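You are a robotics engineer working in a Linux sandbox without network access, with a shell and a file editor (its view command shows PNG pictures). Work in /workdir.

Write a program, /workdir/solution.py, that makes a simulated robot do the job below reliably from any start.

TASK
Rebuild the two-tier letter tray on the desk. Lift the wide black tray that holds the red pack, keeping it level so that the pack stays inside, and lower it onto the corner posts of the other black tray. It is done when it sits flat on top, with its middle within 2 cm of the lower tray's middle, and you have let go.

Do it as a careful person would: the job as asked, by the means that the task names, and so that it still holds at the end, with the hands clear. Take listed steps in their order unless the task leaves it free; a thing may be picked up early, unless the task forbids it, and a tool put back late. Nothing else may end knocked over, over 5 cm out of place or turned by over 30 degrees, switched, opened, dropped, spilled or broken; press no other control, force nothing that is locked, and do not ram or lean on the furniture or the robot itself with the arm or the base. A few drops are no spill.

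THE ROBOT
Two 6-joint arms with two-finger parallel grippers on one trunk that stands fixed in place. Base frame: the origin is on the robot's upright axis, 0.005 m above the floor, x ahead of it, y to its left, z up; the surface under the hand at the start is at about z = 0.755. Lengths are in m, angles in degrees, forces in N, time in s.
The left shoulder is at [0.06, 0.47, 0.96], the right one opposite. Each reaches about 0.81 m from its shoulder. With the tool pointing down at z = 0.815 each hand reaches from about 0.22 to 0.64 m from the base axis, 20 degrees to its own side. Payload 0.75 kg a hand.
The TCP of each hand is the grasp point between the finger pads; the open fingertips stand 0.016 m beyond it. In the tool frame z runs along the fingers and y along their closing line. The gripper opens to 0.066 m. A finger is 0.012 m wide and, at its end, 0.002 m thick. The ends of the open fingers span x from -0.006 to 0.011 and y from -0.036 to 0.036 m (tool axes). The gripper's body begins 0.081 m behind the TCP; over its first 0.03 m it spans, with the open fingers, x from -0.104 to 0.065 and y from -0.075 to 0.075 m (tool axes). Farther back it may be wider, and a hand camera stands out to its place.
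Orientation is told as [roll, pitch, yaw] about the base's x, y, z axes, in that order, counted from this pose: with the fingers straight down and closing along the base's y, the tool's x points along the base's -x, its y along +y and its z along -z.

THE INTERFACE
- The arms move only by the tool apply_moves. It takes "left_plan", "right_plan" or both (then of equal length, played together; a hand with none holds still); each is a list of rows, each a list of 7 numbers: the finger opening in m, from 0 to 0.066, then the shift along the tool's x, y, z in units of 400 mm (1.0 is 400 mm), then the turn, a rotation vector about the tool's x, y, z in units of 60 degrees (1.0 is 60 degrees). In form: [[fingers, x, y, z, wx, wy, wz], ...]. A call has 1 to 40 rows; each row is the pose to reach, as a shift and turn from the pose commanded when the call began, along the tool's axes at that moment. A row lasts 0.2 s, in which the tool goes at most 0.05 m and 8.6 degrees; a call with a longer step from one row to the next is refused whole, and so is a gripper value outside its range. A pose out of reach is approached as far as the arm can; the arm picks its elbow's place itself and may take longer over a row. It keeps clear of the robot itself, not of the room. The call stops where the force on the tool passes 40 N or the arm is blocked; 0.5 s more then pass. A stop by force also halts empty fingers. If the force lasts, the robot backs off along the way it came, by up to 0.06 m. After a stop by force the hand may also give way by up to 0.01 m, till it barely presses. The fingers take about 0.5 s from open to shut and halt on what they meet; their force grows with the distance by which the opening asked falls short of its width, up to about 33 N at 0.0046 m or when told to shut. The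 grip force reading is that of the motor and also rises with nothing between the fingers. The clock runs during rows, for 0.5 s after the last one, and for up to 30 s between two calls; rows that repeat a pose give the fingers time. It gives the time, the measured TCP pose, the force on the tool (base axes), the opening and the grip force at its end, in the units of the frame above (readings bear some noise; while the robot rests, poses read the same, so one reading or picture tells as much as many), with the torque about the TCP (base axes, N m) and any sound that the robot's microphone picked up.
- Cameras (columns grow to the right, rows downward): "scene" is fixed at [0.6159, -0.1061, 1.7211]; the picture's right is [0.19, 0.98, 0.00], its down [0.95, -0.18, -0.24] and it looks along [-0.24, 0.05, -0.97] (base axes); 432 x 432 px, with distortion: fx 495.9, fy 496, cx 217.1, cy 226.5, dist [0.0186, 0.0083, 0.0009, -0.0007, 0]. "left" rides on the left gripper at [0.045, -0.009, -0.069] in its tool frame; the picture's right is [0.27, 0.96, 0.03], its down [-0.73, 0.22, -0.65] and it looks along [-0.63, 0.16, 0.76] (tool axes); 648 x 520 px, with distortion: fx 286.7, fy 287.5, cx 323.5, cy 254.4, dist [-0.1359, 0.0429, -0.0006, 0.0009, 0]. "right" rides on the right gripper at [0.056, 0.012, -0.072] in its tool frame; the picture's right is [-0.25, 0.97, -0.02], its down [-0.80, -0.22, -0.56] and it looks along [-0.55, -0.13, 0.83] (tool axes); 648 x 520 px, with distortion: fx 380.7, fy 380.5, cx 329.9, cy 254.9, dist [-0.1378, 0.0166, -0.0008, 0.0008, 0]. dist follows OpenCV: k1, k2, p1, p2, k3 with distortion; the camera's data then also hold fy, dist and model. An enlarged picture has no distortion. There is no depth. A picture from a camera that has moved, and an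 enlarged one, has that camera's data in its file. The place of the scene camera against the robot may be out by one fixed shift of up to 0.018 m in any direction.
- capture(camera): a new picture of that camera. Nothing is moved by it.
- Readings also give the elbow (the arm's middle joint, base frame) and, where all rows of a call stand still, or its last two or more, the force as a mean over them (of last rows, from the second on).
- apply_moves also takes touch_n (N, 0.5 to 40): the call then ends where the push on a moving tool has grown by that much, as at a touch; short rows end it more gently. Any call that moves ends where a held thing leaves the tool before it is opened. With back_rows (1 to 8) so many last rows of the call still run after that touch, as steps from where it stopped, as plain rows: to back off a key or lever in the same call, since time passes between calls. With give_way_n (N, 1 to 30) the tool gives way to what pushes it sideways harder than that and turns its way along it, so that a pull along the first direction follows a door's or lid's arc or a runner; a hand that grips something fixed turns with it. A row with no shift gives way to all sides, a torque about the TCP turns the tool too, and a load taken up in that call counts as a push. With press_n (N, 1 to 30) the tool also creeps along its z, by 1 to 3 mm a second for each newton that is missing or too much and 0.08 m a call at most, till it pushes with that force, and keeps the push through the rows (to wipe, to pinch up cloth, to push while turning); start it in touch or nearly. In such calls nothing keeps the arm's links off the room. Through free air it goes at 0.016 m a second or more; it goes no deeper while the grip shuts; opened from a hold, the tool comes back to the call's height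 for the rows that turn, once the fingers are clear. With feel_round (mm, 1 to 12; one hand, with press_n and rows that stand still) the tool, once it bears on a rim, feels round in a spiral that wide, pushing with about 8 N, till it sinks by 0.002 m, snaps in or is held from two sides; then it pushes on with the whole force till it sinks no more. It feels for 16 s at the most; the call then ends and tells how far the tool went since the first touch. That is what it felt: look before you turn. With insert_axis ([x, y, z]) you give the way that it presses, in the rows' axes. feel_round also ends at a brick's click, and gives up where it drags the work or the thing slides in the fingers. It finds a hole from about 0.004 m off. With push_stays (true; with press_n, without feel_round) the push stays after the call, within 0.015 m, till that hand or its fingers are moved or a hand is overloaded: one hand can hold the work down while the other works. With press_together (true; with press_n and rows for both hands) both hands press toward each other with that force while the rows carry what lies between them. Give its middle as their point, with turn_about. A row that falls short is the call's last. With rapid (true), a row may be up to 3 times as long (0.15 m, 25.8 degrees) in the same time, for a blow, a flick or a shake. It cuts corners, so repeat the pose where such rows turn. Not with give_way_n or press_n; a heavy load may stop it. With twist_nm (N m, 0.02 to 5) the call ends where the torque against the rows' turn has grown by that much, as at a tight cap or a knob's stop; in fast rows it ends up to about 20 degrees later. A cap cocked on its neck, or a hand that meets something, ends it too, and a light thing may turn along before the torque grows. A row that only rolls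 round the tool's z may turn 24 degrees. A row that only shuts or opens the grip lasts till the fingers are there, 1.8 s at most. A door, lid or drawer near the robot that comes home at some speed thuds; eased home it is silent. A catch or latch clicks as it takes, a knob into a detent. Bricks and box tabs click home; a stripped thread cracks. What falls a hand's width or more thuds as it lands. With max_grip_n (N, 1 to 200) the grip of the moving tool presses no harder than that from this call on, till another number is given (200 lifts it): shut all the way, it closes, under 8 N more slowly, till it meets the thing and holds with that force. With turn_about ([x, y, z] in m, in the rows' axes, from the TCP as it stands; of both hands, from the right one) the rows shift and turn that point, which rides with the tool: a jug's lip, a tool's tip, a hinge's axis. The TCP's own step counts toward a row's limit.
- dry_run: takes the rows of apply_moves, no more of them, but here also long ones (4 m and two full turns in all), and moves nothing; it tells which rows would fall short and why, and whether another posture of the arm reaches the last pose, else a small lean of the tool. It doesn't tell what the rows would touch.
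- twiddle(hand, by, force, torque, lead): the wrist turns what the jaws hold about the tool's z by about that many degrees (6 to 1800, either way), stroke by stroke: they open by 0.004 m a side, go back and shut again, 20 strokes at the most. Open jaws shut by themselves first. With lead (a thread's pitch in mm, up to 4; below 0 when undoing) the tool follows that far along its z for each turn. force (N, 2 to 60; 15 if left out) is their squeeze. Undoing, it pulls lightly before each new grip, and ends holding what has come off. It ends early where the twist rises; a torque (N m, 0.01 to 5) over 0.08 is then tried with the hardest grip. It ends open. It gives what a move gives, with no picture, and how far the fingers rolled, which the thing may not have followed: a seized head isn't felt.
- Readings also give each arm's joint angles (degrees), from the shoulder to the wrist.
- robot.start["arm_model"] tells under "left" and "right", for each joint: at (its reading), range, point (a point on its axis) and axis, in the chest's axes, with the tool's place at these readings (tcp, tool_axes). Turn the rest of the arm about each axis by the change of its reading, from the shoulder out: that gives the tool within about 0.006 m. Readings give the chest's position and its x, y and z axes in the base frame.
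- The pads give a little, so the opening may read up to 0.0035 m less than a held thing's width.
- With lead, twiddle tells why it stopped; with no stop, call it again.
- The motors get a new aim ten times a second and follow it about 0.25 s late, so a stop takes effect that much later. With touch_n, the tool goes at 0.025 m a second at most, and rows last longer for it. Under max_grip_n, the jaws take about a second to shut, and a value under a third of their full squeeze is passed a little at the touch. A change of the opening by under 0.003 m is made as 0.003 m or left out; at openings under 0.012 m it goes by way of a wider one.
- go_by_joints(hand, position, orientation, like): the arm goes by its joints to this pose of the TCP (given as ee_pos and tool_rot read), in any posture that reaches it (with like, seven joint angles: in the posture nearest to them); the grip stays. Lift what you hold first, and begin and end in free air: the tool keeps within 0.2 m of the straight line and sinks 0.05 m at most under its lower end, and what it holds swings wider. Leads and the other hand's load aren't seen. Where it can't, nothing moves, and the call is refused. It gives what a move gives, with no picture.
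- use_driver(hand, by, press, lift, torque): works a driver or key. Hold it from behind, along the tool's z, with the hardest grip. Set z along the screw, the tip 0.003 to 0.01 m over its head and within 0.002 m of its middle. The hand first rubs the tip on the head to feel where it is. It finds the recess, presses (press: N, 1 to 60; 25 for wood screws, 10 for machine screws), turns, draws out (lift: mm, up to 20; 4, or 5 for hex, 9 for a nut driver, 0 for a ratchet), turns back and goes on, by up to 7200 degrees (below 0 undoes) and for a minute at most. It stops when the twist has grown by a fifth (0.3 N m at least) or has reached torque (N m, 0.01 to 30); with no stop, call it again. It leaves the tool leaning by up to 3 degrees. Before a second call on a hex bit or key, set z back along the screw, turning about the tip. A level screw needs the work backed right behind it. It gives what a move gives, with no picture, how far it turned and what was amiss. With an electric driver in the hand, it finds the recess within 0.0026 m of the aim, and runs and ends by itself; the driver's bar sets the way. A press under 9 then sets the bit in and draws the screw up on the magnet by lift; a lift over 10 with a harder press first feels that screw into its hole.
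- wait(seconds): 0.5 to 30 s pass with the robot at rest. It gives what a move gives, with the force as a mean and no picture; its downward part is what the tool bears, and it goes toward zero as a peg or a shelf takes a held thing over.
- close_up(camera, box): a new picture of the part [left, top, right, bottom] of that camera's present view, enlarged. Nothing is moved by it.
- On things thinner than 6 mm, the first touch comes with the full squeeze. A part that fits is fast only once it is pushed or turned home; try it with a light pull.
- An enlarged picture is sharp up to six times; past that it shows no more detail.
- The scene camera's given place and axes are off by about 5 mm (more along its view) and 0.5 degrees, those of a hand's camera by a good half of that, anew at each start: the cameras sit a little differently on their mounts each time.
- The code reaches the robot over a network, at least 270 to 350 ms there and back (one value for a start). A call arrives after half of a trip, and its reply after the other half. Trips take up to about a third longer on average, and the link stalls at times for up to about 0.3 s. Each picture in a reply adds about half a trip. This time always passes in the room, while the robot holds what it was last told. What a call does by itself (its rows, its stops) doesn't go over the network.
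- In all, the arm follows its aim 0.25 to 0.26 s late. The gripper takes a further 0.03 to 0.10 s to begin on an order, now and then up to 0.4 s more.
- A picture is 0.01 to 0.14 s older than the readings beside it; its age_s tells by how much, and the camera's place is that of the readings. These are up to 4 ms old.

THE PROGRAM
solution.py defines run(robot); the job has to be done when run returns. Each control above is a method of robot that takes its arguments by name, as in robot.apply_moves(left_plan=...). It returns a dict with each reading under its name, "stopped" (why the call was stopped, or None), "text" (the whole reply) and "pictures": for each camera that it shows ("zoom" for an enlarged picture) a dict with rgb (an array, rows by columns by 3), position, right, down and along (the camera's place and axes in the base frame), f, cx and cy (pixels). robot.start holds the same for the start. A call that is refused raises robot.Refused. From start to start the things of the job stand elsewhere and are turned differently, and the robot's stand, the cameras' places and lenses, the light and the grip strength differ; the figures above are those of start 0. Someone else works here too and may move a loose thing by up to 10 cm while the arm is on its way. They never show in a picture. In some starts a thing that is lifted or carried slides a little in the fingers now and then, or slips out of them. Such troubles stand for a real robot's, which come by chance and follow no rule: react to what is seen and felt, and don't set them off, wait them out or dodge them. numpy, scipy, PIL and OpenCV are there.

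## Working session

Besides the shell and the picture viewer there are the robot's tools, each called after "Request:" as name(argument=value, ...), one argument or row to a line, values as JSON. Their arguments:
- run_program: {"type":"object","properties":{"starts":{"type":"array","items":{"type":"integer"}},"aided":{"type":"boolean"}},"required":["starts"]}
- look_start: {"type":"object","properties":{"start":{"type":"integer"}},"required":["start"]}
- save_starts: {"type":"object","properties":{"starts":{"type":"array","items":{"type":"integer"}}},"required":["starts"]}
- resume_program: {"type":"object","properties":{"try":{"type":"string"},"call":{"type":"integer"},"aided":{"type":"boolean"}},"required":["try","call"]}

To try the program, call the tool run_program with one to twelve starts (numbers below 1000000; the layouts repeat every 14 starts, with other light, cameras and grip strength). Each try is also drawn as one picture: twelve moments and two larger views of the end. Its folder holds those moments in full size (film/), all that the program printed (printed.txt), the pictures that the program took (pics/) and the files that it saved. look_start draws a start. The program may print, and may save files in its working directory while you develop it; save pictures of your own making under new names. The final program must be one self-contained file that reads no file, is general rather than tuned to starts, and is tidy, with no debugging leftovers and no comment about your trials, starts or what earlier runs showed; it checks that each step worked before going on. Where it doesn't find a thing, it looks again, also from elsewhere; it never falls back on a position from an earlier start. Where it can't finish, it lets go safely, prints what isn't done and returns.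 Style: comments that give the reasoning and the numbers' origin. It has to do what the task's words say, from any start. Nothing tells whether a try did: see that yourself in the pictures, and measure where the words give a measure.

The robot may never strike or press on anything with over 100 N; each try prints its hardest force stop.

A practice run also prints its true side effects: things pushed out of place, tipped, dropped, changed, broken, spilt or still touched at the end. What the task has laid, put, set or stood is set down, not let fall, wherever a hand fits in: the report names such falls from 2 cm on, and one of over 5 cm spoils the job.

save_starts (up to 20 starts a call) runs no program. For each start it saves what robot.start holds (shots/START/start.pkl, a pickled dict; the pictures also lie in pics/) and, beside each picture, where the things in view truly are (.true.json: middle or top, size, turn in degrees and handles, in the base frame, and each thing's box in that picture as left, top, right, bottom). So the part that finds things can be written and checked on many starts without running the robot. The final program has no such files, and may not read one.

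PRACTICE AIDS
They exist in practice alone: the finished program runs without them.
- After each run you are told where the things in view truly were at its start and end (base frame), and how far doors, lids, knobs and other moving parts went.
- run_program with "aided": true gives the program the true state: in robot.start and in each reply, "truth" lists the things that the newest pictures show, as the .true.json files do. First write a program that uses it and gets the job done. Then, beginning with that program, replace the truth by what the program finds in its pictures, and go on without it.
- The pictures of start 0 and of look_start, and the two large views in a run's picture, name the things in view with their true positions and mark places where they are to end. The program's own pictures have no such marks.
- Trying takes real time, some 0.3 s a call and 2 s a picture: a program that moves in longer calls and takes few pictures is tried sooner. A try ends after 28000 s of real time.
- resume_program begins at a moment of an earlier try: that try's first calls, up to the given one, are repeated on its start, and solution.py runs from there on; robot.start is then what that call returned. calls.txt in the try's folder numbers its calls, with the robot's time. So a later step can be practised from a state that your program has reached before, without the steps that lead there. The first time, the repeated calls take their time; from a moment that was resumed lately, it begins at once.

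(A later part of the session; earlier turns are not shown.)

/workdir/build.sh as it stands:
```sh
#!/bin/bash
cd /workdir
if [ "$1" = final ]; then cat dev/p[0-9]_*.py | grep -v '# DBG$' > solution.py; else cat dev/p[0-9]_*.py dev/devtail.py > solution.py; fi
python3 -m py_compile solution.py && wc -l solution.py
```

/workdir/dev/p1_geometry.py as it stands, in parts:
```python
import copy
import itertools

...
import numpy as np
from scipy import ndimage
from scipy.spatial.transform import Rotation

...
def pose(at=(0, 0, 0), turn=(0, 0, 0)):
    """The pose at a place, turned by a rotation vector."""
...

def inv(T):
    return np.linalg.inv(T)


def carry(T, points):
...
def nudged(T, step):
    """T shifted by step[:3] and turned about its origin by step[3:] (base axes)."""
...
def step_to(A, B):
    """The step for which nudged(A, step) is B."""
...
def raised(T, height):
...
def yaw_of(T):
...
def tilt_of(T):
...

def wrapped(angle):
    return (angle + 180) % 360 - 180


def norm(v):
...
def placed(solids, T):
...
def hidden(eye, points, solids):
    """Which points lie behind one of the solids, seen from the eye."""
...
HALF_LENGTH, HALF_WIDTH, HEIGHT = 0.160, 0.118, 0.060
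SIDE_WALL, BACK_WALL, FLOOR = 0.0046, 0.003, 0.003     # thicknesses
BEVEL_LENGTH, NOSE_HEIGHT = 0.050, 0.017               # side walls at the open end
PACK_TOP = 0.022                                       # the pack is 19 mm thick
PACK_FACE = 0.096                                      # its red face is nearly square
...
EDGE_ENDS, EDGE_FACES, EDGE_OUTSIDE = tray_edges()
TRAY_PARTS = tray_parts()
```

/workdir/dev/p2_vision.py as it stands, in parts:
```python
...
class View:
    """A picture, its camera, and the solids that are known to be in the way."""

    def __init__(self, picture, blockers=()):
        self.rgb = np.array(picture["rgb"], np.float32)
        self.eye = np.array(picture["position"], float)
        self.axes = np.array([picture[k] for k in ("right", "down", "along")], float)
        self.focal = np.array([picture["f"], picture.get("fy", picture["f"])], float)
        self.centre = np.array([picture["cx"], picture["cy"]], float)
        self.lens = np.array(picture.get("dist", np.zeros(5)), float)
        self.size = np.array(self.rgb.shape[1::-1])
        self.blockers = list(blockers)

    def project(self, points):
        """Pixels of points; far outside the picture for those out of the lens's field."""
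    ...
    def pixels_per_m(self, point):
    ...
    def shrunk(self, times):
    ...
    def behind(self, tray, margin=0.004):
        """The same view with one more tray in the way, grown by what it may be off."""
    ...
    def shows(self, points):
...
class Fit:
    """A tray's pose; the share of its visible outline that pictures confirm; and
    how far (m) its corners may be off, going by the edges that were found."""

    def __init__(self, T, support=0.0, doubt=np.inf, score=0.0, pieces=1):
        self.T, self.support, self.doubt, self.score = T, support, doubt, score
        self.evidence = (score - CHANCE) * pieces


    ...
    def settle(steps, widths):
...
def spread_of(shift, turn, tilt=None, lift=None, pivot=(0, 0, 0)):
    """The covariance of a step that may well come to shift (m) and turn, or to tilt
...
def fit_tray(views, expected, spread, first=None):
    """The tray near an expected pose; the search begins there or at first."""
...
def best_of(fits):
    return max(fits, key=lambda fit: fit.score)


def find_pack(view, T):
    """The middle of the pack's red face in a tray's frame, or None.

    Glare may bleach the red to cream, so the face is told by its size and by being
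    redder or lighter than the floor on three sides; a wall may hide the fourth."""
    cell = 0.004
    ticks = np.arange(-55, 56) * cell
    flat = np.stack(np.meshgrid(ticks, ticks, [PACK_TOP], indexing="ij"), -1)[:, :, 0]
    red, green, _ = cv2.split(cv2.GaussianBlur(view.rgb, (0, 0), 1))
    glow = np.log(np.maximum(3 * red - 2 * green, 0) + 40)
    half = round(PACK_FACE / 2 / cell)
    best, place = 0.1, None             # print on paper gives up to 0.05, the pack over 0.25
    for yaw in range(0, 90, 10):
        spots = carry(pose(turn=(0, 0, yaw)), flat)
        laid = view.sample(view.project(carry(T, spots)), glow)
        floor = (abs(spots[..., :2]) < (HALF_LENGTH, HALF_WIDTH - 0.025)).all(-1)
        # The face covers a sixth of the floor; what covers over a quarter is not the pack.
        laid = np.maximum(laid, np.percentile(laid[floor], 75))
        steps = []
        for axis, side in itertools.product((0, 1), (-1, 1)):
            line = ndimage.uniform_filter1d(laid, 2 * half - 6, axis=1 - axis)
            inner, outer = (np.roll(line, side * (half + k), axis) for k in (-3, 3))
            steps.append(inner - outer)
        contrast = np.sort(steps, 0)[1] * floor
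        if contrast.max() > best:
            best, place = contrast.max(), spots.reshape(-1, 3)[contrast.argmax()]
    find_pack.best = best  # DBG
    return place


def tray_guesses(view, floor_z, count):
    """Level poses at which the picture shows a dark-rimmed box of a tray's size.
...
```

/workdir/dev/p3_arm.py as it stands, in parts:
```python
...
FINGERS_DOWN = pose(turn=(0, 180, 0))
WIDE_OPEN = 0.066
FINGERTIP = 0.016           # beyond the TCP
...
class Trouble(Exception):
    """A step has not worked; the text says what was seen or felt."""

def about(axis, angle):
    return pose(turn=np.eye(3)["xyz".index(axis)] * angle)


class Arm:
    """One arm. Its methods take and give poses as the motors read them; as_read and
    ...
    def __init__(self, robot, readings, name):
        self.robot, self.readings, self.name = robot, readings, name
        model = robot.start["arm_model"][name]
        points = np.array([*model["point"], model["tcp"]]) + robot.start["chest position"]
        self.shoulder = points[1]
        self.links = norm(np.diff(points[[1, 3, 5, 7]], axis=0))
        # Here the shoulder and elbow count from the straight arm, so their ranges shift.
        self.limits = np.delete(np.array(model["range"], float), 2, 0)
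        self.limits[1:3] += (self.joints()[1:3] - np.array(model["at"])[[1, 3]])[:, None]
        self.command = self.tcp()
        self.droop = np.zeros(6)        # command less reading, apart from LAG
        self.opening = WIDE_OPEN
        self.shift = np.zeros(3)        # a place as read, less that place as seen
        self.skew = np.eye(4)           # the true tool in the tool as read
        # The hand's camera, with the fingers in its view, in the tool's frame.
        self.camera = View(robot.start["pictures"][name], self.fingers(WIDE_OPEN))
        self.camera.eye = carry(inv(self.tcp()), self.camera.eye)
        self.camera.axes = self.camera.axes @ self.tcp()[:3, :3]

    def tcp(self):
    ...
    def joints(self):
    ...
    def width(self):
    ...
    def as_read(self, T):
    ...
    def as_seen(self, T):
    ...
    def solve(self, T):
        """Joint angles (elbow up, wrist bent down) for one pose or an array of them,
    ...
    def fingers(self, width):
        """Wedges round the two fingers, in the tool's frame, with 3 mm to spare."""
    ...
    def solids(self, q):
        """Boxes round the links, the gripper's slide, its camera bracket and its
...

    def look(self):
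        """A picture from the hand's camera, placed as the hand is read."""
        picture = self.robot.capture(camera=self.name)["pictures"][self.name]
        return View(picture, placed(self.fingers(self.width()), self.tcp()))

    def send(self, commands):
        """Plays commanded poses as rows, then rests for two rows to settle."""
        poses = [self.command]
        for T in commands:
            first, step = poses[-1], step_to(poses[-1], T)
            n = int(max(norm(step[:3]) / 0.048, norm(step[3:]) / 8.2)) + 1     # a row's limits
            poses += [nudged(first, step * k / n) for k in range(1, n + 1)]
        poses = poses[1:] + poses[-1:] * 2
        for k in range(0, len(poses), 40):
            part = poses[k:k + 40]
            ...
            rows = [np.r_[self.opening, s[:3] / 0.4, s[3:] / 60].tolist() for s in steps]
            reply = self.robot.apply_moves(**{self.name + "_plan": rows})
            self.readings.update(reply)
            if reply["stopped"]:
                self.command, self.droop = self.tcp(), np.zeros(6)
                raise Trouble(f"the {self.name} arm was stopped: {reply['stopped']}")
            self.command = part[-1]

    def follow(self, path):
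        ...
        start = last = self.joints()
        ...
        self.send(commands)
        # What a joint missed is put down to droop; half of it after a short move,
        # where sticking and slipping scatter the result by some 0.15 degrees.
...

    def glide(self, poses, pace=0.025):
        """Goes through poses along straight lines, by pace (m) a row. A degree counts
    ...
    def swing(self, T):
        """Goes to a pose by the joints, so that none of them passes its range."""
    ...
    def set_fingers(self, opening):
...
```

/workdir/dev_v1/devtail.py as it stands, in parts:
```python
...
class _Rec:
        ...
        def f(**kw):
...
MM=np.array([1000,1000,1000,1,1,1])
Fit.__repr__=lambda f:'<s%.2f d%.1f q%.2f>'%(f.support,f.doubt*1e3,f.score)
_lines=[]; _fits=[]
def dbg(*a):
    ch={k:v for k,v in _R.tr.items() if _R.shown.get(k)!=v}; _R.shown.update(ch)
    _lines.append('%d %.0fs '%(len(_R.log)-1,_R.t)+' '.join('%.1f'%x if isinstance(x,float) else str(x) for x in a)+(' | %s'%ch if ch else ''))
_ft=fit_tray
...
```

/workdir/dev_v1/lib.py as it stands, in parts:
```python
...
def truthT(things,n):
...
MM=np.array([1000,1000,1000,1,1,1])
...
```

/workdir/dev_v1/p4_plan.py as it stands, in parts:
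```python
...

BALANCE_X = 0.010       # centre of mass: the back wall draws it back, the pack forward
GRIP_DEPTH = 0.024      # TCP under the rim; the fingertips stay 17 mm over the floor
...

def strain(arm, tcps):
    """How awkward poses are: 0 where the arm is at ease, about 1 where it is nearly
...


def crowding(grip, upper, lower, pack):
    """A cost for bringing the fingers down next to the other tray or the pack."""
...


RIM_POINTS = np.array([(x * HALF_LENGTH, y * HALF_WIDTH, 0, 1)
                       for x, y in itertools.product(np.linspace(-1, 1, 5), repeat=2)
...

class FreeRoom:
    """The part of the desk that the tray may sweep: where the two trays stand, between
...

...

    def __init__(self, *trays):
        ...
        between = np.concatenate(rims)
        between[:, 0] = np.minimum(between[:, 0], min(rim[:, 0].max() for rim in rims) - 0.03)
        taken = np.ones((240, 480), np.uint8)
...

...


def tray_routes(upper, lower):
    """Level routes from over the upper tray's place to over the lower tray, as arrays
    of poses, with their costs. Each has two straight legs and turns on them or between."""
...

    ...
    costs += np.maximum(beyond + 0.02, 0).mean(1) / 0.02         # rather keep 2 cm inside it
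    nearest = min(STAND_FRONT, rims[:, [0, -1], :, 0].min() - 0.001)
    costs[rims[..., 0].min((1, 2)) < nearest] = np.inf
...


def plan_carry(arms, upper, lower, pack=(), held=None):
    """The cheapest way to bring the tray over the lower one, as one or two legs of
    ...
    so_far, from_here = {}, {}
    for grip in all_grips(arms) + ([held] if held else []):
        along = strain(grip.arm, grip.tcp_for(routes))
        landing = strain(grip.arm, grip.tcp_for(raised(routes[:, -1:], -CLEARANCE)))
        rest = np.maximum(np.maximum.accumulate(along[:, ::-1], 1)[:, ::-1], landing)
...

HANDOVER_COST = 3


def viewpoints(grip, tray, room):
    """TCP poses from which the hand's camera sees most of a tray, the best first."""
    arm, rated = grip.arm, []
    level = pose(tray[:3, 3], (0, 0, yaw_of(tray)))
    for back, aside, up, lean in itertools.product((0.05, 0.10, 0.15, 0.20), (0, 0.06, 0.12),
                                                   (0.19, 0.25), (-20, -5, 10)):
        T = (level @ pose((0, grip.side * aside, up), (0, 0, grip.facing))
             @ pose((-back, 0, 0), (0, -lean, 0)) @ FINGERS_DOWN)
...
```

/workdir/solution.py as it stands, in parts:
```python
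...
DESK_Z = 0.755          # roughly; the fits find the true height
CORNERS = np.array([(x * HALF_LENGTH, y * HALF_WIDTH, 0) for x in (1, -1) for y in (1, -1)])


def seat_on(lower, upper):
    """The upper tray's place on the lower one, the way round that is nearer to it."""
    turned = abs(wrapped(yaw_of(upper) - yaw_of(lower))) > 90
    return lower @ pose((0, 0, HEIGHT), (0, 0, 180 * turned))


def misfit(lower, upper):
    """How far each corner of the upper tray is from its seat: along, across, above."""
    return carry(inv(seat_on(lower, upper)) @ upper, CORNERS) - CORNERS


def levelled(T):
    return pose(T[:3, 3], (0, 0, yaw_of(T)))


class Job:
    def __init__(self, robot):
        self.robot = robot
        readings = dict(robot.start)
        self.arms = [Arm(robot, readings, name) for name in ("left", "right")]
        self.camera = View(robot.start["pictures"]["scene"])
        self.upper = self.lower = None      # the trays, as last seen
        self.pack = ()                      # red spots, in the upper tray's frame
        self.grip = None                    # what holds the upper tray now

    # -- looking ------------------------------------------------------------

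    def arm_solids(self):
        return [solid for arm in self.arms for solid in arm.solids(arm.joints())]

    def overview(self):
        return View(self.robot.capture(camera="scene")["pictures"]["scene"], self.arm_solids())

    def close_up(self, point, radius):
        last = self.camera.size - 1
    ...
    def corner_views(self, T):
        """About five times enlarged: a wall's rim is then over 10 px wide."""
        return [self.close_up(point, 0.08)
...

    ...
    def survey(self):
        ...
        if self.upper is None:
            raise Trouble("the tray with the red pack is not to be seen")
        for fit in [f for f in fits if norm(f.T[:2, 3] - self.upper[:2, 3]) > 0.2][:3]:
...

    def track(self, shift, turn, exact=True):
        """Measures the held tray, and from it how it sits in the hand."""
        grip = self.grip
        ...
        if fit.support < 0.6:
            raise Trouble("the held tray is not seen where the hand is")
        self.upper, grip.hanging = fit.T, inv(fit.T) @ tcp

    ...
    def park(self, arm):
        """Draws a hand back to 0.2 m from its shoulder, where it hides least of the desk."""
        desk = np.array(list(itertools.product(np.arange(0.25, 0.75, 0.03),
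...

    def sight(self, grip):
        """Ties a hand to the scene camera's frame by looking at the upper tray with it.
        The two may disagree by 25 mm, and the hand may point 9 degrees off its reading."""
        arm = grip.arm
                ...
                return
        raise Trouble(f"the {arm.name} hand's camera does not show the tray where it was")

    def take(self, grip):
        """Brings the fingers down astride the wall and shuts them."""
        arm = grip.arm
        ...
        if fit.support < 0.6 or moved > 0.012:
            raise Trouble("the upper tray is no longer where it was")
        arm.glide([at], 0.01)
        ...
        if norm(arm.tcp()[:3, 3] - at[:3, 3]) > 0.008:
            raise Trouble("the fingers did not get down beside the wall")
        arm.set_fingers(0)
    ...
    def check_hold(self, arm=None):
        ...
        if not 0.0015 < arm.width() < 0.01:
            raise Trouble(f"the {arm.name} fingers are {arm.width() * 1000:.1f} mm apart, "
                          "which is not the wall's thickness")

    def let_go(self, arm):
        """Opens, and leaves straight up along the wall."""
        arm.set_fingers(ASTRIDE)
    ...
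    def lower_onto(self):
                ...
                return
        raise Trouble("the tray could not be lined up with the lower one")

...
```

```bash
cd /workdir && cat dev/t4.py && python3 - <<'EOF'
p='dev/p2_vision.py'; s=open(p).read()
s=s.replace("best, place = 0.1, None             # print on paper gives up to 0.05, the pack over 0.25","best, place = 0.11, None            # between print on paper (0.05) and a bleached pack (0.2)")
s=s.replace("return max(fits, key=lambda fit: fit.score)","return max(fits, key=lambda fit: fit.evidence)")
open(p,'w').write(s)
p='dev/p1_geometry.py'; s=open(p).read()
s=s.replace("from scipy import ndimage\n","from scipy import ndimage, optimize\n")
s=s.replace('''def wrapped(angle):''','''def levelled(T):
    return pose(T[:3, 3], (0, 0, yaw_of(T)))


def wrapped(angle):''')
s=s.replace('''def inv(T):''','''def about(axis, angle):
    return pose(turn=np.eye(3)["xyz".index(axis)] * angle)


def inv(T):''')
s+='''CORNERS = np.array([(x * HALF_LENGTH, y * HALF_WIDTH, 0) for x in (1, -1) for y in (1, -1)])
FOOT_POINTS = np.array([(x * HALF_LENGTH, y * HALF_WIDTH, 0, 1)
                        for x, y in itertools.product(np.linspace(-1, 1, 5), repeat=2)
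                        if max(abs(x), abs(y)) == 1])
# Every centimetre along the outer edges that face upward.
RIM_POINTS = np.concatenate([np.linspace(a, b, int(norm(b - a) / 0.01) + 1) for a, b in
                             EDGE_ENDS[EDGE_OUTSIDE & (EDGE_FACES[:, 0, 2] > 0.5)]])


def gap(A, B):
    """How far apart, seen from above, the corners of two poses of a tray are."""
    return norm((carry(A, CORNERS) - carry(B, CORNERS))[:, :2]).max()


def seat_on(lower, upper):
    """The upper tray's place on the lower one, the way round that is nearer to it."""
    turned = abs(wrapped(yaw_of(upper) - yaw_of(lower))) > 90
    return lower @ pose((0, 0, HEIGHT), (0, 0, 180 * turned))


def misfit(lower, upper):
    """How far each corner of the upper tray is from its seat: along, across, above."""
    return carry(inv(seat_on(lower, upper)) @ upper, CORNERS) - CORNERS


def at_rest(lower, upper):
    """How the upper tray would lie if put straight down: with its centre of mass as
    low as the desk under its corners and the lower tray's rim allow."""
    place = levelled(inv(lower) @ upper)
    place[2, 3] = 0
    rim = carry(inv(place), RIM_POINTS)
    props = np.r_[CORNERS, rim[(abs(rim[:, :2]) < CORNERS[0, :2] + SIDE_WALL).all(1)]]
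    slope = (-0.5, 0.5)             # steeper, it would slide off the rim
    a, b, z = optimize.linprog((BALANCE_X, 0, 1), -np.c_[props[:, :2], np.ones(len(props))],
                               -props[:, 2], bounds=[slope, slope, (0, None)]).x
    return lower @ place @ pose((0, 0, z), np.degrees(np.arctan((b, -a, 0))))
'''
s=s.replace('''PACK_TOP =''','''BALANCE_X = 0.010                                      # centre of mass, with the pack
PACK_TOP =''')
open(p,'w').write(s)
p='dev/p3_arm.py'; s=open(p).read()
s=s.replace('''def about(axis, angle):
    return pose(turn=np.eye(3)["xyz".index(axis)] * angle)


''','')
s=s.replace('''            reply = self.robot.apply_moves(**{self.name + "_plan": rows})
''','''            try:
                reply = self.robot.apply_moves(**{self.name + "_plan": rows})
            except self.robot.Refused as refusal:
                raise Trouble(f"a move of the {self.name} arm was refused: {refusal}") from None
''')
s=s.replace('''    def look(self):
        """A picture from the hand's camera, placed as the hand is read."""
        picture = self.robot.capture(camera=self.name)["pictures"][self.name]
        return View(picture, placed(self.fingers(self.width()), self.tcp()))
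''','''    def look(self, blockers):
        """A picture from the hand's camera, placed in the scene camera's frame."""
        picture = self.robot.capture(camera=self.name)["pictures"][self.name]
        tcp = self.as_seen(self.tcp())
        return View(picture, blockers + placed(self.fingers(self.width()), tcp),
                    tcp @ inv(self.tcp()))
''')
s=s.replace('''        self.camera = View(robot.start["pictures"][name], self.fingers(WIDE_OPEN))
        self.camera.eye = carry(inv(self.tcp()), self.camera.eye)
        self.camera.axes = self.camera.axes @ self.tcp()[:3, :3]
''','''        self.camera = View(robot.start["pictures"][name], self.fingers(WIDE_OPEN), inv(self.tcp()))
''')
open(p,'w').write(s)
p='dev/p2_vision.py'; s=open(p).read()
s=s.replace('''    def __init__(self, picture, blockers=()):''','''    def __init__(self, picture, blockers=(), frame=np.eye(4)):''')
s=s.replace('''np.array(picture["position"], float)''','''carry(frame, picture["position"])''')
s=s.replace('''np.array([picture[k] for k in ("right", "down", "along")], float)''','''np.array([picture[k] for k in ("right", "down", "along")]) @ frame[:3, :3].T''')
open(p,'w').write(s)

p='dev/p4_plan.py'; s=open(p).read()
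a=s.index('BALANCE_X = '); b=s.index('def strain')
s=s[:a]+'''DEEP_GRIP = 0.030       # TCP under the rim; the fingertips stay 11 mm over the floor
SHALLOW_GRIP = 0.017    # the fingertips stay 5 mm over the pack
ASTRIDE = 0.028         # opening for passing over a wall: 12 mm of play a side
SAG = 2.5               # the pads let a tray that hangs by one wall dip by so much
CLEARANCE = 0.028       # of the carried tray over the other one's rim
STAND_FRONT = 0.20      # the robot's own stand ends at x = 0.17
HANDOVER_COST = 3       # costs are scaled so that 1 is a pose or step that is just awkward


class Grip:
    """A hand on a side wall (side: 1 left, -1 right), abreast of the centre of mass.
    It may lean along the wall, which brings its wrist nearer to its shoulder."""

    def __init__(self, arm, side, facing, lean, pack):
        self.arm, self.side, self.facing, self.lean = arm, side, facing, lean
        wall = (BALANCE_X, side * (HALF_WIDTH - SIDE_WALL / 2))
        # The pack reaches 0.085 m from its face's middle, the inner finger 0.02 m from the wall.
        depth = SHALLOW_GRIP if pack is None or norm(pack[:2] - wall) < 0.105 else DEEP_GRIP
        spot = pose((*wall, HEIGHT - depth))
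        tool = about("z", facing) @ about("y", -lean) @ FINGERS_DOWN
        # The true TCP in the tray's frame, while the tray stands and while it hangs.
        self.standing = spot @ tool
        self.hanging = self.sagged(self.standing)
        self.cost = 0.3 * (lean / 25) ** 2 + 0.3 * (depth == SHALLOW_GRIP)

    def sagged(self, tcp):
        return nudged(tcp, np.array([0, 0, 0, -self.side * SAG, 0, 0]))

    def posture(self):
        return self.arm, self.side, self.facing

    def tcp_for(self, tray):
        return self.arm.as_read(tray @ self.hanging)

    def tray(self):
        return self.arm.as_seen(self.arm.tcp()) @ inv(self.hanging)


def all_grips(arms, pack):
    """Past these leans the gripper's body or its camera would come down on the rim."""
    return [Grip(*choice, pack) for choice in
            itertools.product(arms, (1, -1), (0, 180), (-18, -9, 0, 9, 18, 25))]


'''+s[b:]
a=s.index('def crowding'); b=s.index('class FreeRoom')
s=s[:a]+'''def crowding(grip, upper, lower):
    """A cost for bringing the fingers down within 8 mm of the other tray."""
    # The fingers' backs: 2 mm thick at the tip and about 0.5 mm more per mm upward.
    backs = [(x, side * (ASTRIDE / 2 + 0.002 + 0.5 * up), FINGERTIP - up)
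             for x in (-0.01, 0.015) for side in (1, -1) for up in np.arange(0, 0.051, 0.005)]
    backs = carry(inv(lower) @ upper @ grip.standing, backs)
    room = min((backs @ part[:, :3].T + part[:, 3]).max(1).min() for part in TRAY_PARTS)
    return 10 * max(1 - room / 0.008, 0)


'''+s[b:]
s=s.replace('RIM_POINTS','FOOT_POINTS').replace('rims','feet').replace('rim[:, 0].max() for rim in','foot[:, 0].max() for foot in')
s=s.replace('''    nearest = min(STAND_FRONT''','''    # Both trays stand on the desk, but a little nearer to the robot it ends, and a tray
    # that slipped there would fall to the floor.
    costs += (np.maximum(min(start[0], end[0]) - 0.02 - x.min(1), 0) / 0.02) ** 2
    nearest = min(STAND_FRONT''')
s=s.replace("def plan_carry(arms, upper, lower, pack=(), held=None):","def plan_carry(arms, upper, lower, pack, held=None):")
s=s.replace("all_grips(arms) + (","all_grips(arms, pack) + (").replace("crowding(grip, upper, lower, pack)","crowding(grip, upper, lower)")
s=s.replace('''        landing = strain(''','''        # On the far wall the hand would stand out among the things behind the trays.
        along[grip.side * routes[..., 0, 1] > 0.7] = np.inf
        landing = strain(''')
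s=s.replace('''HANDOVER_COST = 3


def viewpoints(grip, tray, room):
    """TCP poses from which the hand's camera sees most of a tray, the best first."""
    arm, rated = grip.arm, []
    level = pose(tray[:3, 3], (0, 0, yaw_of(tray)))
    for back, aside, up, lean in itertools.product((0.05, 0.10, 0.15, 0.20), (0, 0.06, 0.12),
                                                   (0.19, 0.25), (-20, -5, 10)):
        T = (level @''','''def stages(poses):
    """A route cut into parts in which no corner of the tray goes much over 5 cm."""
    parts = [[poses[0]]]
    for T in poses[1:]:
        if len(parts[-1]) > 1 and gap(parts[-1][0], T) > 0.055:
            parts.append(parts[-1][-1:])
        parts[-1].append(T)
    return [part[1:] or part for part in parts]


def viewpoints(grip, tray, room, shared):
    """TCP poses from which the hand's camera sees most of a tray, the best first. Over
    a tray that it shares with the other hand, it keeps to its own side."""
    arm, rated = grip.arm, []
    asides = np.array([0, 0.06, 0.12]) + 0.08 * shared
    for back, aside, up, lean in itertools.product((0.05, 0.10, 0.15, 0.20), asides,
                                                   (0.19, 0.25), (-20, -5, 10)):
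        T = (levelled(tray) @''')
open(p,'w').write(s)
EOF
cat > dev/p5_job.py <<'EOF'


# ---------------------------------------------------------------------------
# Looking for the trays with the scene camera
# ---------------------------------------------------------------------------

DESK_Z = 0.755          # roughly; the fits find the true height
ON_ITS_PLANE = spread_of(0.005, 1.5, 0.05, 0.0003)      # a tray that can only slide and turn


class Lookout:
    """The scene camera. It may be 2 cm off against the robot, but it is off alike for
    both trays, so it tells to a millimetre how they lie to each other."""

    def __init__(self, robot, arms):
        self.robot, self.arms = robot, arms
        self.camera = View(robot.start["pictures"]["scene"])

    def arm_solids(self, but=None):
        return [solid for arm in self.arms if arm is not but for solid in arm.solids(arm.joints())]

    def overview(self):
        return View(self.robot.capture(camera="scene")["pictures"]["scene"], self.arm_solids())

    def close_up(self, point, radius):
        last = self.camera.size - 1
        half = min(radius * self.camera.pixels_per_m(point), last.min() / 2)
        middle = np.clip(self.camera.project(point), half, last - half)
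        reply = self.robot.close_up(camera="scene",
                                    box=np.r_[middle - half, middle + half].tolist())
        return View(reply["pictures"]["zoom"], self.arm_solids())

    def whole_view(self, T, other=None):
        return self.close_up(carry(T, (0, 0, HEIGHT / 2)), 0.23).behind(other)

    def corner_views(self, T, other=None):
        """About five times enlarged: a wall's rim is then over 10 px wide."""
        return [self.close_up(point, 0.08).behind(other)
                for point in carry(T, 0.74 * CORNERS + (0, 0, HEIGHT / 2))]

    def in_sight(self, T, other=None):
        """The share of a tray's rim that nothing known hides."""
        view = self.camera.behind(other)
        view.blockers = view.blockers + self.arm_solids()
        return view.shows(carry(T, RIM_POINTS)).mean()

    def stayed(self, T, within, other=None):
        """Whether a tray is still where it was seen, to within so much (m)."""
        fit = fit_tray([self.whole_view(T, other)], T, ON_ITS_PLANE)
        dbg("stayed", gap(T, fit.T) * 1000, fit, "sight %.2f" % self.in_sight(T, other))  # DBG
        return fit.support > 0.6 and gap(T, fit.T) < within + 2 * min(fit.doubt, 0.003)

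    def measure(self, guess, other=None):
        """The exact pose of a tray near a guess, whichever way round it lies."""
        view = self.whole_view(guess, other)
        tilt = 0.5 + tilt_of(guess) / 4         # a guess that leans is less sure of its lean
        rough = [fit_tray([view], guess @ about("z", turn), spread_of(0.008, 2, tilt, 0.012))
                 for turn in (0, 180)]
        dbg("rough", rough)  # DBG
        if best_of(rough).support < 0.6:
            return Fit(guess)
        views = self.corner_views(best_of(rough).T, other)
        fine = [fit_tray(views, fit.T, spread_of(0.005, 1, tilt + 0.5, 0.012)) for fit in rough]
        dbg("fine", fine, best_of(fine).T)  # DBG
        return best_of(fine)

    def confirm(self, fits, other=None):
        """Looks closely at the likeliest fits; the pose of one that holds, or None."""
        tried, found = [], []
        for fit in sorted(fits, key=lambda fit: -fit.evidence):
            if len(tried) == 4 or any(exact.support > 0.9 for exact in found):
                break
            if all(min(gap(fit.T, T), gap(fit.T, T @ about("z", 180))) > 0.01 for T in tried):
                tried.append(fit.T)
                exact = self.measure(fit.T, other)
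                if exact.support > 0.75 and exact.doubt < 0.003:
                    found.append(exact)
        return best_of(found).T if found else None


def standing_trays(view, desk_z):
    """Rough fits wherever a picture hints at a tray that stands on the desk."""
    return [fit_tray([view], guess, spread_of(0.008, 2, 0.5, 0.015))
            for guess in tray_guesses(view, desk_z, 10)]


def fallen_trays(view, lower, last):
    """Rough fits of a tray that has come down near its last pose, maybe on the lower one."""
    steps = np.random.default_rng(0).normal(size=(24, 6)) * (0.02, 0.02, 0, 0, 0, 6)
    places = [last] + [nudged(last, step) for step in steps]
    for height in (HEIGHT / 2, HEIGHT):
        places += [T for T in tray_guesses(view, lower[2, 3] + height, 8) if gap(T, last) < 0.25]
    return [fit_tray([view], at_rest(lower, T), spread_of(0.012, 4, 4, 0.008)) for T in places]


# ---------------------------------------------------------------------------
# The job
# ---------------------------------------------------------------------------

ROUNDS = 8              # a slip or a moved tray costs one


class Job:
    def __init__(self, robot):
        readings = dict(robot.start)
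        self.arms = [Arm(robot, readings, name) for name in ("left", "right")]
        self.lookout = Lookout(robot, self.arms)
        self.upper = self.lower = None      # the trays, as last seen
        self.pack = None                    # the pack's face, in the upper tray's frame
        self.grip = None                    # what carries the upper tray now

    # -- finding the trays ----------------------------------------------------

    def views(self):
        """The scene camera's picture, then, if more are wanted, one from each hand."""
        yield self.lookout.overview()
        for arm in reversed(self.arms):
            inward = -np.sign(arm.shoulder[1])
            # 0.35 m over the desk, leaning so that the camera looks ahead and down.
            arm.swing(pose(arm.shoulder, (0, 0, 40 * inward)) @ pose((0.33, 0, 0.15))
                      @ FINGERS_DOWN)
            view = arm.look(self.lookout.arm_solids(but=arm))
            self.park(arm)
            yield view

    def find_upper(self, view, fits):
        if self.upper is not None:
            fits = fits + fallen_trays(view, self.lower, self.upper)
        likely = sorted(fits, key=lambda fit: -fit.evidence)[:25]
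        upper = self.lookout.confirm([fit for fit in likely if find_pack(view, fit.T) is not None])
        if upper is not None:
            self.pack = find_pack(self.lookout.whole_view(upper), upper)
        return upper

    def find_lower(self, upper, fits):
        """The lower tray at its last place or else among the fits, or None."""
        if self.lower is not None:
            views = self.lookout.corner_views(self.lower, upper)
            fit = fit_tray(views, self.lower, ON_ITS_PLANE)
            dbg("lower", gap(fit.T, self.lower) * 1000, fit, "sight %.2f" % self.lookout.in_sight(self.lower, upper))  # DBG
            if fit.support > 0.75 and fit.doubt < 0.001:
                return fit.T
        return self.lookout.confirm([fit for fit in fits() if
                                     self.lookout.in_sight(fit.T, upper) > 0.3
                                     and norm(fit.T[:3, 3] - upper[:3, 3]) > 0.1], upper)

    def lower_covered(self):
        return self.lookout.in_sight(self.lower, self.upper) < 0.25

    def survey(self):
        """Finds both trays, with the hands out of the way. A lower tray that the upper
        one rests on and covers is measured later, when that has been lifted."""
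        missing = "the tray with the red pack"
        for view in self.views():
            fits = standing_trays(view, DESK_Z if self.lower is None else self.lower[2, 3])
            upper = self.find_upper(view, fits)
            if upper is None:
                continue
            if self.lower is not None and misfit(self.lower, upper)[:, 2].max() > -HEIGHT / 2:
                self.upper = upper
                return
            missing = "the lower tray"
            lower = self.find_lower(upper, lambda: fits)
            if lower is not None:
                self.upper, self.lower = upper, lower
                return
        raise Trouble(f"{missing} is not to be seen")

    def track(self, exact=False):
        """Measures the held tray, and from it how it sits in the hand."""
        grip = self.grip
        self.check_hold(grip.arm)
        expected, tcp = grip.tray(), grip.arm.as_seen(grip.arm.tcp())
        spread = spread_of(0.003, 2.5, pivot=tcp[:3, 3] - expected[:3, 3])
        view = self.lookout.whole_view(expected)
        fit = fit_tray([view], expected, spread)
        dbg("track", step_to(expected, fit.T) * MM, fit, fit.T)  # DBG
        if fit.support < 0.9:
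            # In a slip the wall slides down between the pads and turns about them.
            pads, small = pose(grip.hanging[:3, 3]), view.shrunk(2)
            slips = [expected @ pads @ pose(turn=(grip.side * dip, nod, 0))
                     @ raised(inv(pads), -slide) for dip, nod, slide in
                     itertools.product((-4, 4, 12, 20), (-9, 0, 9), (0, 0.018, 0.036))]
            wide = spread_of(0.008, 4, pivot=tcp[:3, 3] - expected[:3, 3])
            slipped = best_of(fit_tray([small], T, wide) for T in slips).T
            other = fit_tray([view], slipped, wide)
            dbg("slip?", step_to(expected, other.T) * MM, other, other.T)  # DBG
            if other.evidence > 1.1 * max(fit.evidence, 0):
                fit, expected, spread = other, other.T, wide
            exact = True
        if exact or gap(expected, fit.T) > 0.006:
            fit = fit_tray(self.lookout.corner_views(fit.T), expected, spread, fit.T)
            dbg("exact", step_to(expected, fit.T) * MM, fit, fit.T)  # DBG
        if fit.support < 0.7:
            raise Trouble("the held tray is not seen where the hand is")
        self.upper, grip.hanging = fit.T, inv(fit.T) @ tcp
        # With the TCP under 6 mm below the rim, the pads have only a strip of the wall left.
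        turned = norm(step_to(grip.standing, grip.hanging)[3:])
        if grip.hanging[2, 3] > HEIGHT - 0.006 or turned > 16:
            raise Trouble("the tray has slid too far in the fingers")

    def upper_stayed(self):
        """Whether the upper tray is where it was last seen. A held one is measured anew."""
        before = self.upper
        if self.grip is not None:
            self.track(exact=True)
        elif not self.lookout.stayed(self.upper, 0.005):
            raise Trouble("the upper tray is no longer where it was")
        return norm(carry(before, CORNERS) - carry(self.upper, CORNERS)).max() < 0.005

    # -- taking hold and letting go -------------------------------------------

    def park(self, arm):
        """Draws a hand back to 0.2 m from its shoulder, where it hides least of the desk."""
        desk = np.array(list(itertools.product(np.arange(0.25, 0.75, 0.03),
                                               np.arange(-0.55, 0.5, 0.03), [DESK_Z])))
        outward, eye = np.sign(arm.shoulder[1]), self.lookout.camera.eye
        places = [pose(arm.shoulder, (0, 0, outward * angle)) @ pose((0.2, 0, 0.1)) @ FINGERS_DOWN
                  for angle in (0, 25, 50)]
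        arm.opening = WIDE_OPEN
        arm.swing(min(places, key=lambda T: hidden(eye, desk, arm.solids(arm.solve(T)[0])).sum()))

    def sight(self, grip):
        """Ties a hand to the scene camera's frame by looking at the upper tray with it.
        The two may disagree by 25 mm, and the hand may point 9 degrees off its reading."""
        arm, room = grip.arm, FreeRoom(self.upper, self.lower)
        for T in viewpoints(grip, self.upper, room, self.grip is not None)[:8:2]:
            arm.swing(arm.as_read(T))
            view, tcp = arm.look(self.lookout.arm_solids(but=arm)), arm.as_seen(arm.tcp())
            if not self.upper_stayed():
                continue
            spread = spread_of(0.015, 4, pivot=tcp[:3, 3] - self.upper[:3, 3])
            steps = np.random.default_rng(0).multivariate_normal(np.zeros(6), spread, 6)
            small = view.shrunk(3)
            rough = best_of(fit_tray([small], self.upper, spread, nudged(self.upper, step))
                            for step in [np.zeros(6), *steps])
            fit = fit_tray([view], self.upper, spread, rough.T)
            true = self.upper @ inv(fit.T) @ tcp
            shift = arm.tcp()[:3, 3] - true[:3, 3]
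            dbg("sight", arm.name, step_to(true, arm.tcp()) * MM, fit)  # DBG
            if fit.support > 0.75 and fit.doubt < 0.005 and norm(shift) < 0.045:
                arm.shift, arm.skew = shift, inv(arm.tcp()) @ pose(shift) @ true
                return
        raise Trouble(f"the {arm.name} hand's camera does not show the tray where it was")

    def choose_grip(self):
        """The first grip of the best plan, planned again once the hand's skew is known."""
        sighted = None
        for _ in range(3):
            grip = plan_carry(self.arms, self.upper, self.lower, self.pack)[0][0]
            dbg("grip", grip)  # DBG
            if sighted is not None and grip.posture() == sighted.posture():
                break
            self.sight(grip)
            sighted = grip
        return grip

    def take(self, grip):
        """Brings the fingers down astride the wall and shuts them."""
        arm = grip.arm
        arm.opening = ASTRIDE
        for _ in range(3):
            over, at = (arm.as_read(self.upper @ raised(grip.standing, z)) for z in (0.065, 0))
            arm.glide([raised(over, 0.02), over])
            arm.settle(over)
            if self.upper_stayed():
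                break
        arm.glide([at], 0.01)
        arm.settle(at)
        dbg("at wall", step_to(at, arm.tcp()) * MM)  # DBG
        if norm(arm.tcp()[:3, 3] - at[:3, 3]) > 0.008:
            raise Trouble("the fingers did not get down beside the wall")
        arm.set_fingers(0)
        self.check_hold(arm)
        if not self.lookout.stayed(self.upper, 0.02):
            raise Trouble("the tray is not where the fingers were aimed")

    def check_hold(self, arm):
        if not 0.0015 < arm.width() < 0.01:
            raise Trouble(f"the {arm.name} fingers are {arm.width() * 1000:.1f} mm apart, "
                          "which is not the wall's thickness")

    def let_go(self, arm):
        """Opens, and leaves straight up along the wall."""
        arm.set_fingers(ASTRIDE)
        clear = pose(0.06 * self.upper[:3, 2]) @ arm.tcp()
        arm.glide([clear, raised(clear, 0.04)], 0.012)
        self.park(arm)

    def back_off(self):
        """After trouble: puts down what is held, where it is, and withdraws both hands."""
        carrier = self.grip.arm if self.grip else None
        for arm in sorted(self.arms, key=lambda arm: arm is carrier):
            if arm is carrier:
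                with contextlib.suppress(Trouble):
                    self.put_down()
                self.grip = None
            for _ in range(3):
                with contextlib.suppress(Trouble):
                    (self.park if arm.opening == WIDE_OPEN else self.let_go)(arm)
                    break

    # -- carrying -------------------------------------------------------------

    def move_tray(self, poses, pace):
        self.grip.arm.glide([self.grip.tcp_for(T) for T in poses], pace)

    def put_down(self):
        self.upper = self.grip.tray()
        self.check_hold(self.grip.arm)
        with contextlib.suppress(Trouble):
            self.track()
        self.upper = at_rest(self.lower, self.upper)
        dbg("put down", self.upper)  # DBG
        self.move_tray([self.upper], 0.005)

    def advance(self, poses):
        """Moves the tray at carrying height, and levels it again if it has dipped."""
        for _ in range(4):
            self.move_tray(poses, 0.012)
            self.track()
            if (carry(self.upper, CORNERS)[:, 2] > poses[-1][2, 3] - CLEARANCE / 2).all():
                return
            poses = poses[-1:]
        raise Trouble("the tray does not stay level in the hand")

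    def aloft(self):
        """Level and at carrying height, over where the upper tray is."""
        place = levelled(self.upper)
        place[2, 3] = self.lower[2, 3] + HEIGHT + CLEARANCE
        return place

    def lift(self):
        """Lifts the tray just clear, to see how it hangs, then to carrying height."""
        self.move_tray([raised(self.upper, 0.004), raised(self.upper, 0.025)], 0.005)
        self.track()
        self.advance([self.aloft()])

    def hand_over(self, grip):
        self.track(exact=True)
        self.sight(grip)
        self.take(grip)
        giver, self.grip = self.grip.arm, grip
        # The taker first leans against the sag that the weight will bring.
        self.move_tray([raised(self.upper, 0.004)], 0.005)
        self.let_go(giver)
        self.track(exact=True)
        self.advance([self.aloft()])

    def locate_lower(self):
        """Measures the lower tray past the held one, drawing that aside if need be."""
        def fits():
            return standing_trays(self.lookout.overview().behind(self.upper), self.lower[2, 3])

        for _ in range(4):
            lower = None if self.lower_covered() else self.find_lower(self.upper, fits)
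            if lower is not None:
                self.lower = lower
                return
            # Along the desk toward the hand's own side, keeping off what stands behind.
            aside = pose((-0.008, 0.045 * np.sign(self.grip.arm.shoulder[1]), 0))
            self.advance([aside @ self.aloft()])
        raise Trouble("the lower tray is not seen past the held one")

    def travel(self):
        """Carries the tray in short stages, so that a slip is seen before the tray has
        dragged far. False if the lower tray is seen to have moved on the way."""
        legs = plan_carry(self.arms, self.upper, self.lower, self.pack, self.grip)
        dbg("legs", [(g, len(p), len(stages(p))) for g, p in legs])  # DBG
        for grip, poses in legs:
            if grip is not self.grip:
                self.hand_over(grip)
            for stage in stages(poses):
                self.advance(stage)
                if not (self.lower_covered() or self.lookout.stayed(self.lower, 0.002, self.upper)):
                    return False
        return True

    def carry_over(self):
        for _ in range(6):
            self.locate_lower()
            if self.travel():
                return
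        raise Trouble("the lower tray does not stay in its place")

    def lower_onto(self):
        """Lowers the tray in steps, lining it up anew after each, till it rests. The
        walls that bear it are 4.6 mm thick, which is all that it may be off sideways."""
        self.track(exact=True)
        height = 0.014
        for _ in range(16):
            seat = seat_on(self.lower, self.upper)
            self.move_tray([seat @ pose((0, 0, height))], 0.003)
            self.track(exact=True)
            off = misfit(self.lower, self.upper)
            along, across = abs(off[:, :2]).max(0)
            dbg("height", height * 1000, "along", off[:2, 0] * 1000, "across", off[::2, 1] * 1000, "above", off[:, 2] * 1000)  # DBG
            if height > 0.01:
                height = 0.006
            elif height > 0:
                if across < 0.002 and along < 0.004:
                    height = -0.002
            elif across > 0.003 or along > 0.006:
                height = 0.006
            elif off[:, 2].max() > 0.003:
                height -= 0.001
            else:
                return
        raise Trouble("the tray could not be lined up with the lower one")

    # -- the whole ------------------------------------------------------------

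    def seated(self, within):
        """Whether the upper tray lies flat on top, no corner off by more than within."""
        off = misfit(self.lower, self.upper)
        dbg("SEATED? along", off[:2, 0] * 1000, "across", off[::2, 1] * 1000, "above", off[:, 2] * 1000)  # DBG
        return abs(off[:, 2]).max() < 0.005 and norm(off[:, :2]).max() < within

    def stack(self):
        grip = self.choose_grip()
        self.take(grip)
        self.grip = grip
        self.lift()
        self.carry_over()
        self.lower_onto()
        arm, self.grip = self.grip.arm, None
        self.let_go(arm)

    def do(self):
        """Looks, and stacks the trays till they are seen stacked. Returns what is left undone."""
        self.back_off()
        for left in range(ROUNDS, -1, -1):
            try:
                self.survey()
                # While rounds are left, a tray that is askew is set again more neatly.
                if self.seated(0.010 if left > 2 else 0.018):
                    return None if self.pack is not None else "the pack is not seen in the tray"
                undone = "the upper tray does not sit flat on the lower one"
                if left:
                    self.stack()
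            except Trouble as trouble:
                undone = f"the trays are not seen stacked: {trouble}"
                print(f"Backing off: {trouble}.")
                dbg("TROUBLE", trouble)  # DBG
                self.back_off()
        return undone


def run(robot):
    undone = Job(robot).do()
    print(f"Not done: {undone}." if undone else "Done: the trays are stacked, the pack inside.")
EOF
python3 - <<'EOF'
p='/workdir/dev/devtail.py'; s=open(p).read()
s=s.replace("Fit.__repr__=lambda f:'<s%.2f d%.1f q%.2f>'%(f.support,f.doubt*1e3,f.score)","""Fit.__repr__=lambda f:'<s%.2f d%.1f q%.2f e%.0f>'%(f.support,f.doubt*1e3,f.score,f.evidence)
Grip.__repr__=lambda g:'%s/%d/%d/%d/%.0f'%(g.arm.name,g.side,g.facing,g.lean,1000*(HEIGHT-g.standing[2,3]))
def _f(x):
    if isinstance(x,float): return '%.1f'%x
    if isinstance(x,np.ndarray) and x.shape==(4,4): return '@(%.0f %.0f %.0f %.1f %.1f)'%(*(1000*carry(x,(0,0,.03))),yaw_of(x),tilt_of(x))
    return str(x)""")
s=s.replace("' '.join('%.1f'%x if isinstance(x,float) else str(x) for x in a)","' '.join(_f(x) for x in a)")
open(p,'w').write(s)
EOF
cat > dev/t4b.py <<'EOF'
exec(open('/workdir/dev/lib.py').read())
for s in range(14):
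    st=pickle.load(open(f'shots/{s}/start.pkl','rb'))
    class R: start=st
    job=Job(R)
    th=json.load(open(glob.glob(f'shots/{s}/pics/*scene*.true.json')[0])); th=th['things'] if isinstance(th,dict) else th
    U,L=truthT(th,'upper'),truthT(th,'lower'); t=time.process_time()
    legs=plan_carry(job.arms,U,L,np.array([-.03,-.005,.02]))
    print(s,U[:2,3],L[:2,3],round(yaw_of(L)),[(g.arm.name,g.side,g.facing,g.lean,len(stages(p)),'xmin %.2f'%p[:,0,3].min(),'strain %.1f'%strain(g.arm,g.tcp_for(p)).max()) for g,p in legs],'%.1fs'%(time.process_time()-t))
EOF
./build.sh && OMP_NUM_THREADS=1 python3 dev/t4b.py
```

```text
exec(open('/workdir/dev/lib.py').read())
class FR: pass
ims=[]
for s in range(14):
    r=FR(); r.start=pickle.load(open(f'shots/{s}/start.pkl','rb')); tr=json.load(open(f'shots/{s}/pics/000_scene.true.json'))['things']+json.load(open(f'shots/{s}/pics/000_left.true.json'))['things']
    arms=[Arm(r,dict(r.start),n) for n in('left','right')]
    U,L=truthT(tr,'upper'),truthT(tr,'lower')
    t=time.time(); legs=plan_carry(arms,U,L); t1=time.time()-t
    t=time.time(); vp=viewpoints(legs[0][0],U,FreeRoom(U,L)); t2=time.time()-t
    print(s,'%.1f %.1f'%(t1,t2),[(g.arm.name,g.side,g.facing,g.lean,len(p),round(float(strain(g.arm,g.tcp_for(p)).max()),2)) for g,p in legs],round(wrapped(yaw_of(legs[-1][1][-1])-yaw_of(L))),(inv(U)@vp[0])[:3,3])
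    im=np.full((260,360,3),255,np.uint8); px=lambda P:np.c_[(P[:,1]+.6)*330,(P[:,0]-.05)*330].astype(np.int32)
    C=np.array([[-.16,-.118,0],[.16,-.118,0],[.16,.118,0],[-.16,.118,0]])
    for g,p in legs:
        for T in p[::2]:
            cv2.polylines(im,[px(carry(T,C))],False,(170,170,170)); cv2.circle(im,px((T@g.hanging)[None,:3,3])[0].tolist(),2,(0,0,255) if g.arm.name=='right' else (0,160,0),-1)
    for T,c in((U,(0,0,255)),(L,(255,0,0))): cv2.polylines(im,[px(carry(T,C))],False,c,2)
    for t in tr:
        if 'HDMI' in t['name']: cv2.polylines(im,[px(carry(pose(t['centre'],(0,0,t['yaw'])),C/[.32,.236,1]*[.18,.07,1]))],True,(0,0,0),2)
    cv2.putText(im,str(s),(5,22),0,.7,(0,0,0),2); ims.append(im)
sheet(ims,5)
1347 solution.py
0 [ 0.54 -0.27] [ 0.45  0.06] -84 [('right', -1, 0, -9, 20, 'xmin 0.43', 'strain 0.2')] 0.5s
1 [ 0.57 -0.32] [ 0.48 -0.03] -177 [('right', 1, 0, 9, 24, 'xmin 0.47', 'strain 0.3')] 1.3s
2 [ 0.55 -0.33] [ 0.46  0.03] -82 [('right', -1, 0, -9, 18, 'xmin 0.43', 'strain 0.1')] 0.6s
3 [ 0.45 -0.06] [ 0.52  0.20] -3 [('right', -1, 0, 0, 2, 'xmin 0.45', 'strain 0.0'), ('left', 1, 0, 0, 6, 'xmin 0.43', 'strain 0.0')] 0.6s
4 [ 0.40 -0.32] [ 0.48 -0.03] -19 [('right', -1, 0, -9, 8, 'xmin 0.39', 'strain 0.0')] 0.4s
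5 [ 0.47 -0.25] [ 0.45  0.09] -179 [('right', 1, 0, -9, 24, 'xmin 0.41', 'strain 1.8')] 0.8s
6 [ 0.51 -0.32] [ 0.51  0.05] 85 [('right', 1, 0, 25, 18, 'xmin 0.45', 'strain 0.9')] 0.6s
7 [ 0.48 -0.17] [ 0.47  0.13] -5 [('right', -1, 0, 0, 5, 'xmin 0.43', 'strain 0.0'), ('left', 1, 0, 0, 3, 'xmin 0.45', 'strain 0.0')] 0.7s
8 [ 0.47 -0.22] [ 0.42  0.10] -81 [('right', -1, 0, -18, 16, 'xmin 0.41', 'strain 0.1')] 0.3s
9 [ 0.51 -0.25] [ 0.47  0.06] 91 [('right', 1, 0, 18, 16, 'xmin 0.43', 'strain 0.3')] 0.5s
10 [ 0.46 -0.18] [ 0.43  0.13] -2 [('right', -1, 0, 25, 8, 'xmin 0.41', 'strain 0.7')] 0.6s
11 [ 0.51 -0.05] [ 0.53  0.26] -5 [('left', 1, 0, 18, 8, 'xmin 0.49', 'strain 0.5')] 0.6s
12 [ 0.44 -0.21] [ 0.49  0.11] -4 [('right', -1, 0, 0, 5, 'xmin 0.43', 'strain 0.0'), ('left', 1, 0, 0, 4, 'xmin 0.43', 'strain 0.0')] 0.8s
13 [ 0.47 -0.37] [ 0.47 -0.03] -90 [('right', -1, 0, 0, 18, 'xmin 0.43', 'strain 0.0')] 0.6s
```

```bash
cd /workdir && python3 - <<'EOF'
p='dev/p4_plan.py'; s=open(p).read()
a=s.index('def stages'); b=s.index('def viewpoints')
s=s[:a]+'''def stages(poses):
    """A route cut into parts in which the tray's corners go about 6 cm at most."""
    length = sum(gap(A, B) for A, B in zip(poses, poses[1:]))
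    return np.array_split(poses, min(int(length / 0.06) + 1, len(poses)))


'''+s[b:]
open(p,'w').write(s)
p='dev/p1_geometry.py'; s=open(p).read()
s=s.replace("import copy\n","import contextlib\nimport copy\n")
open(p,'w').write(s)
EOF
./build.sh
cat > show.sh <<'EOF'
#!/bin/bash
# show.sh runprefix start [grep -v pattern]
cd /workdir; grep -Ev "${3:-^$}" runs/$1_start$2/dbg.txt | sed -e "s/'//g" -e 's/  */ /g' -e 's/\[ /[/g' -e 's/, /,/g' | cut -c1-230
EOF
chmod +x show.sh
```

```text
1344 solution.py
```

Request:
run_program(
  starts=[2,1,3,9],
  aided=true,
)

```text
start 2: the program ran to its end; ended at 122 s after 102 calls; force stops 0; side effects: none; picture: runs/011_start2/film.png
truly, at the start (base frame, m): upper letter tray middle [0.551, -0.334, 0.795], turned 5.0 degrees; lower letter tray middle [0.461, 0.027, 0.795], turned -82.0 degrees; memory stick pack middle [0.515, -0.317, 0.778], turned 15.0 degrees; order form middle [0.461, 0.027, 0.768], its own corners [[0.378, -0.134, 0.768], [0.586, -0.105, 0.769], [0.544, 0.189, 0.769], [0.336, 0.16, 0.768]], 100% lying open; HDMI cable box middle [0.677, 0.13, 0.9], turned 88.0 degrees; computer mouse middle [0.443, -0.721, 0.784], turned -77.0 degrees
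truly, at the end (base frame, m): upper letter tray middle [0.461, 0.027, 0.855], turned -82.0 degrees; lower letter tray middle [0.461, 0.027, 0.795], turned -82.0 degrees; computer mouse middle [0.443, -0.721, 0.784], turned -77.0 degrees
Done: the trays are stacked, the pack inside.

start 1: the program ran to its end; ended at 165 s after 138 calls; force stops 0; side effects: none; picture: runs/011_start1/film.png
truly, at the start (base frame, m): upper letter tray middle [0.57, -0.324, 0.786], turned 2.0 degrees; lower letter tray middle [0.478, -0.032, 0.786], turned -177.0 degrees; order form middle [0.478, -0.032, 0.759], its own corners [[0.324, 0.065, 0.759], [0.335, -0.145, 0.759], [0.632, -0.13, 0.759], [0.621, 0.08, 0.759]], 100% lying open; memory stick pack middle [0.535, -0.306, 0.768], turned 12.0 degrees
truly, at the end (base frame, m): upper letter tray middle [0.479, -0.032, 0.846], turned -177.0 degrees; lower letter tray middle [0.478, -0.032, 0.786], turned -177.0 degrees
Done: the trays are stacked, the pack inside.

start 3: the program ran to its end; ended at 166 s after 125 calls; force stops 0; side effects: none; picture: runs/011_start3/film.png
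truly, at the start (base frame, m): upper letter tray middle [0.451, -0.064, 0.795], turned -1.0 degrees; lower letter tray middle [0.523, 0.195, 0.795], turned -3.0 degrees; memory stick pack middle [0.417, -0.043, 0.777], turned 9.0 degrees; order form middle [0.523, 0.195, 0.768], its own corners [[0.665, 0.082, 0.768], [0.677, 0.291, 0.769], [0.381, 0.309, 0.769], [0.368, 0.1, 0.768]], 100% lying open
truly, at the end (base frame, m): upper letter tray middle [0.522, 0.195, 0.855], turned -4.0 degrees; lower letter tray middle [0.523, 0.195, 0.795], turned -3.0 degrees; computer mouse middle [0.401, -0.604, 0.784], turned -63.0 degrees; memory stick pack middle [0.49, 0.217, 0.837], turned 7.0 degrees
Done: the trays are stacked, the pack inside.

start 9: the program ran to its end; ended at 128 s after 112 calls; force stops 0; side effects: none; picture: runs/011_start9/film.png
truly, at the start (base frame, m): upper letter tray middle [0.505, -0.25, 0.781], turned 2.0 degrees; lower letter tray middle [0.467, 0.058, 0.78], turned 91.0 degrees; order form middle [0.467, 0.058, 0.754], its own corners [[0.57, 0.208, 0.754], [0.36, 0.205, 0.754], [0.365, -0.092, 0.754], [0.575, -0.088, 0.754]], 100% lying open; memory stick pack middle [0.471, -0.23, 0.763], turned 12.0 degrees; HDMI cable box middle [0.758, 0.097, 0.886], turned 80.0 degrees
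truly, at the end (base frame, m): upper letter tray middle [0.467, 0.057, 0.84], turned 91.0 degrees; lower letter tray middle [0.467, 0.058, 0.78], turned 91.0 degrees
Done: the trays are stacked, the pack inside.
```

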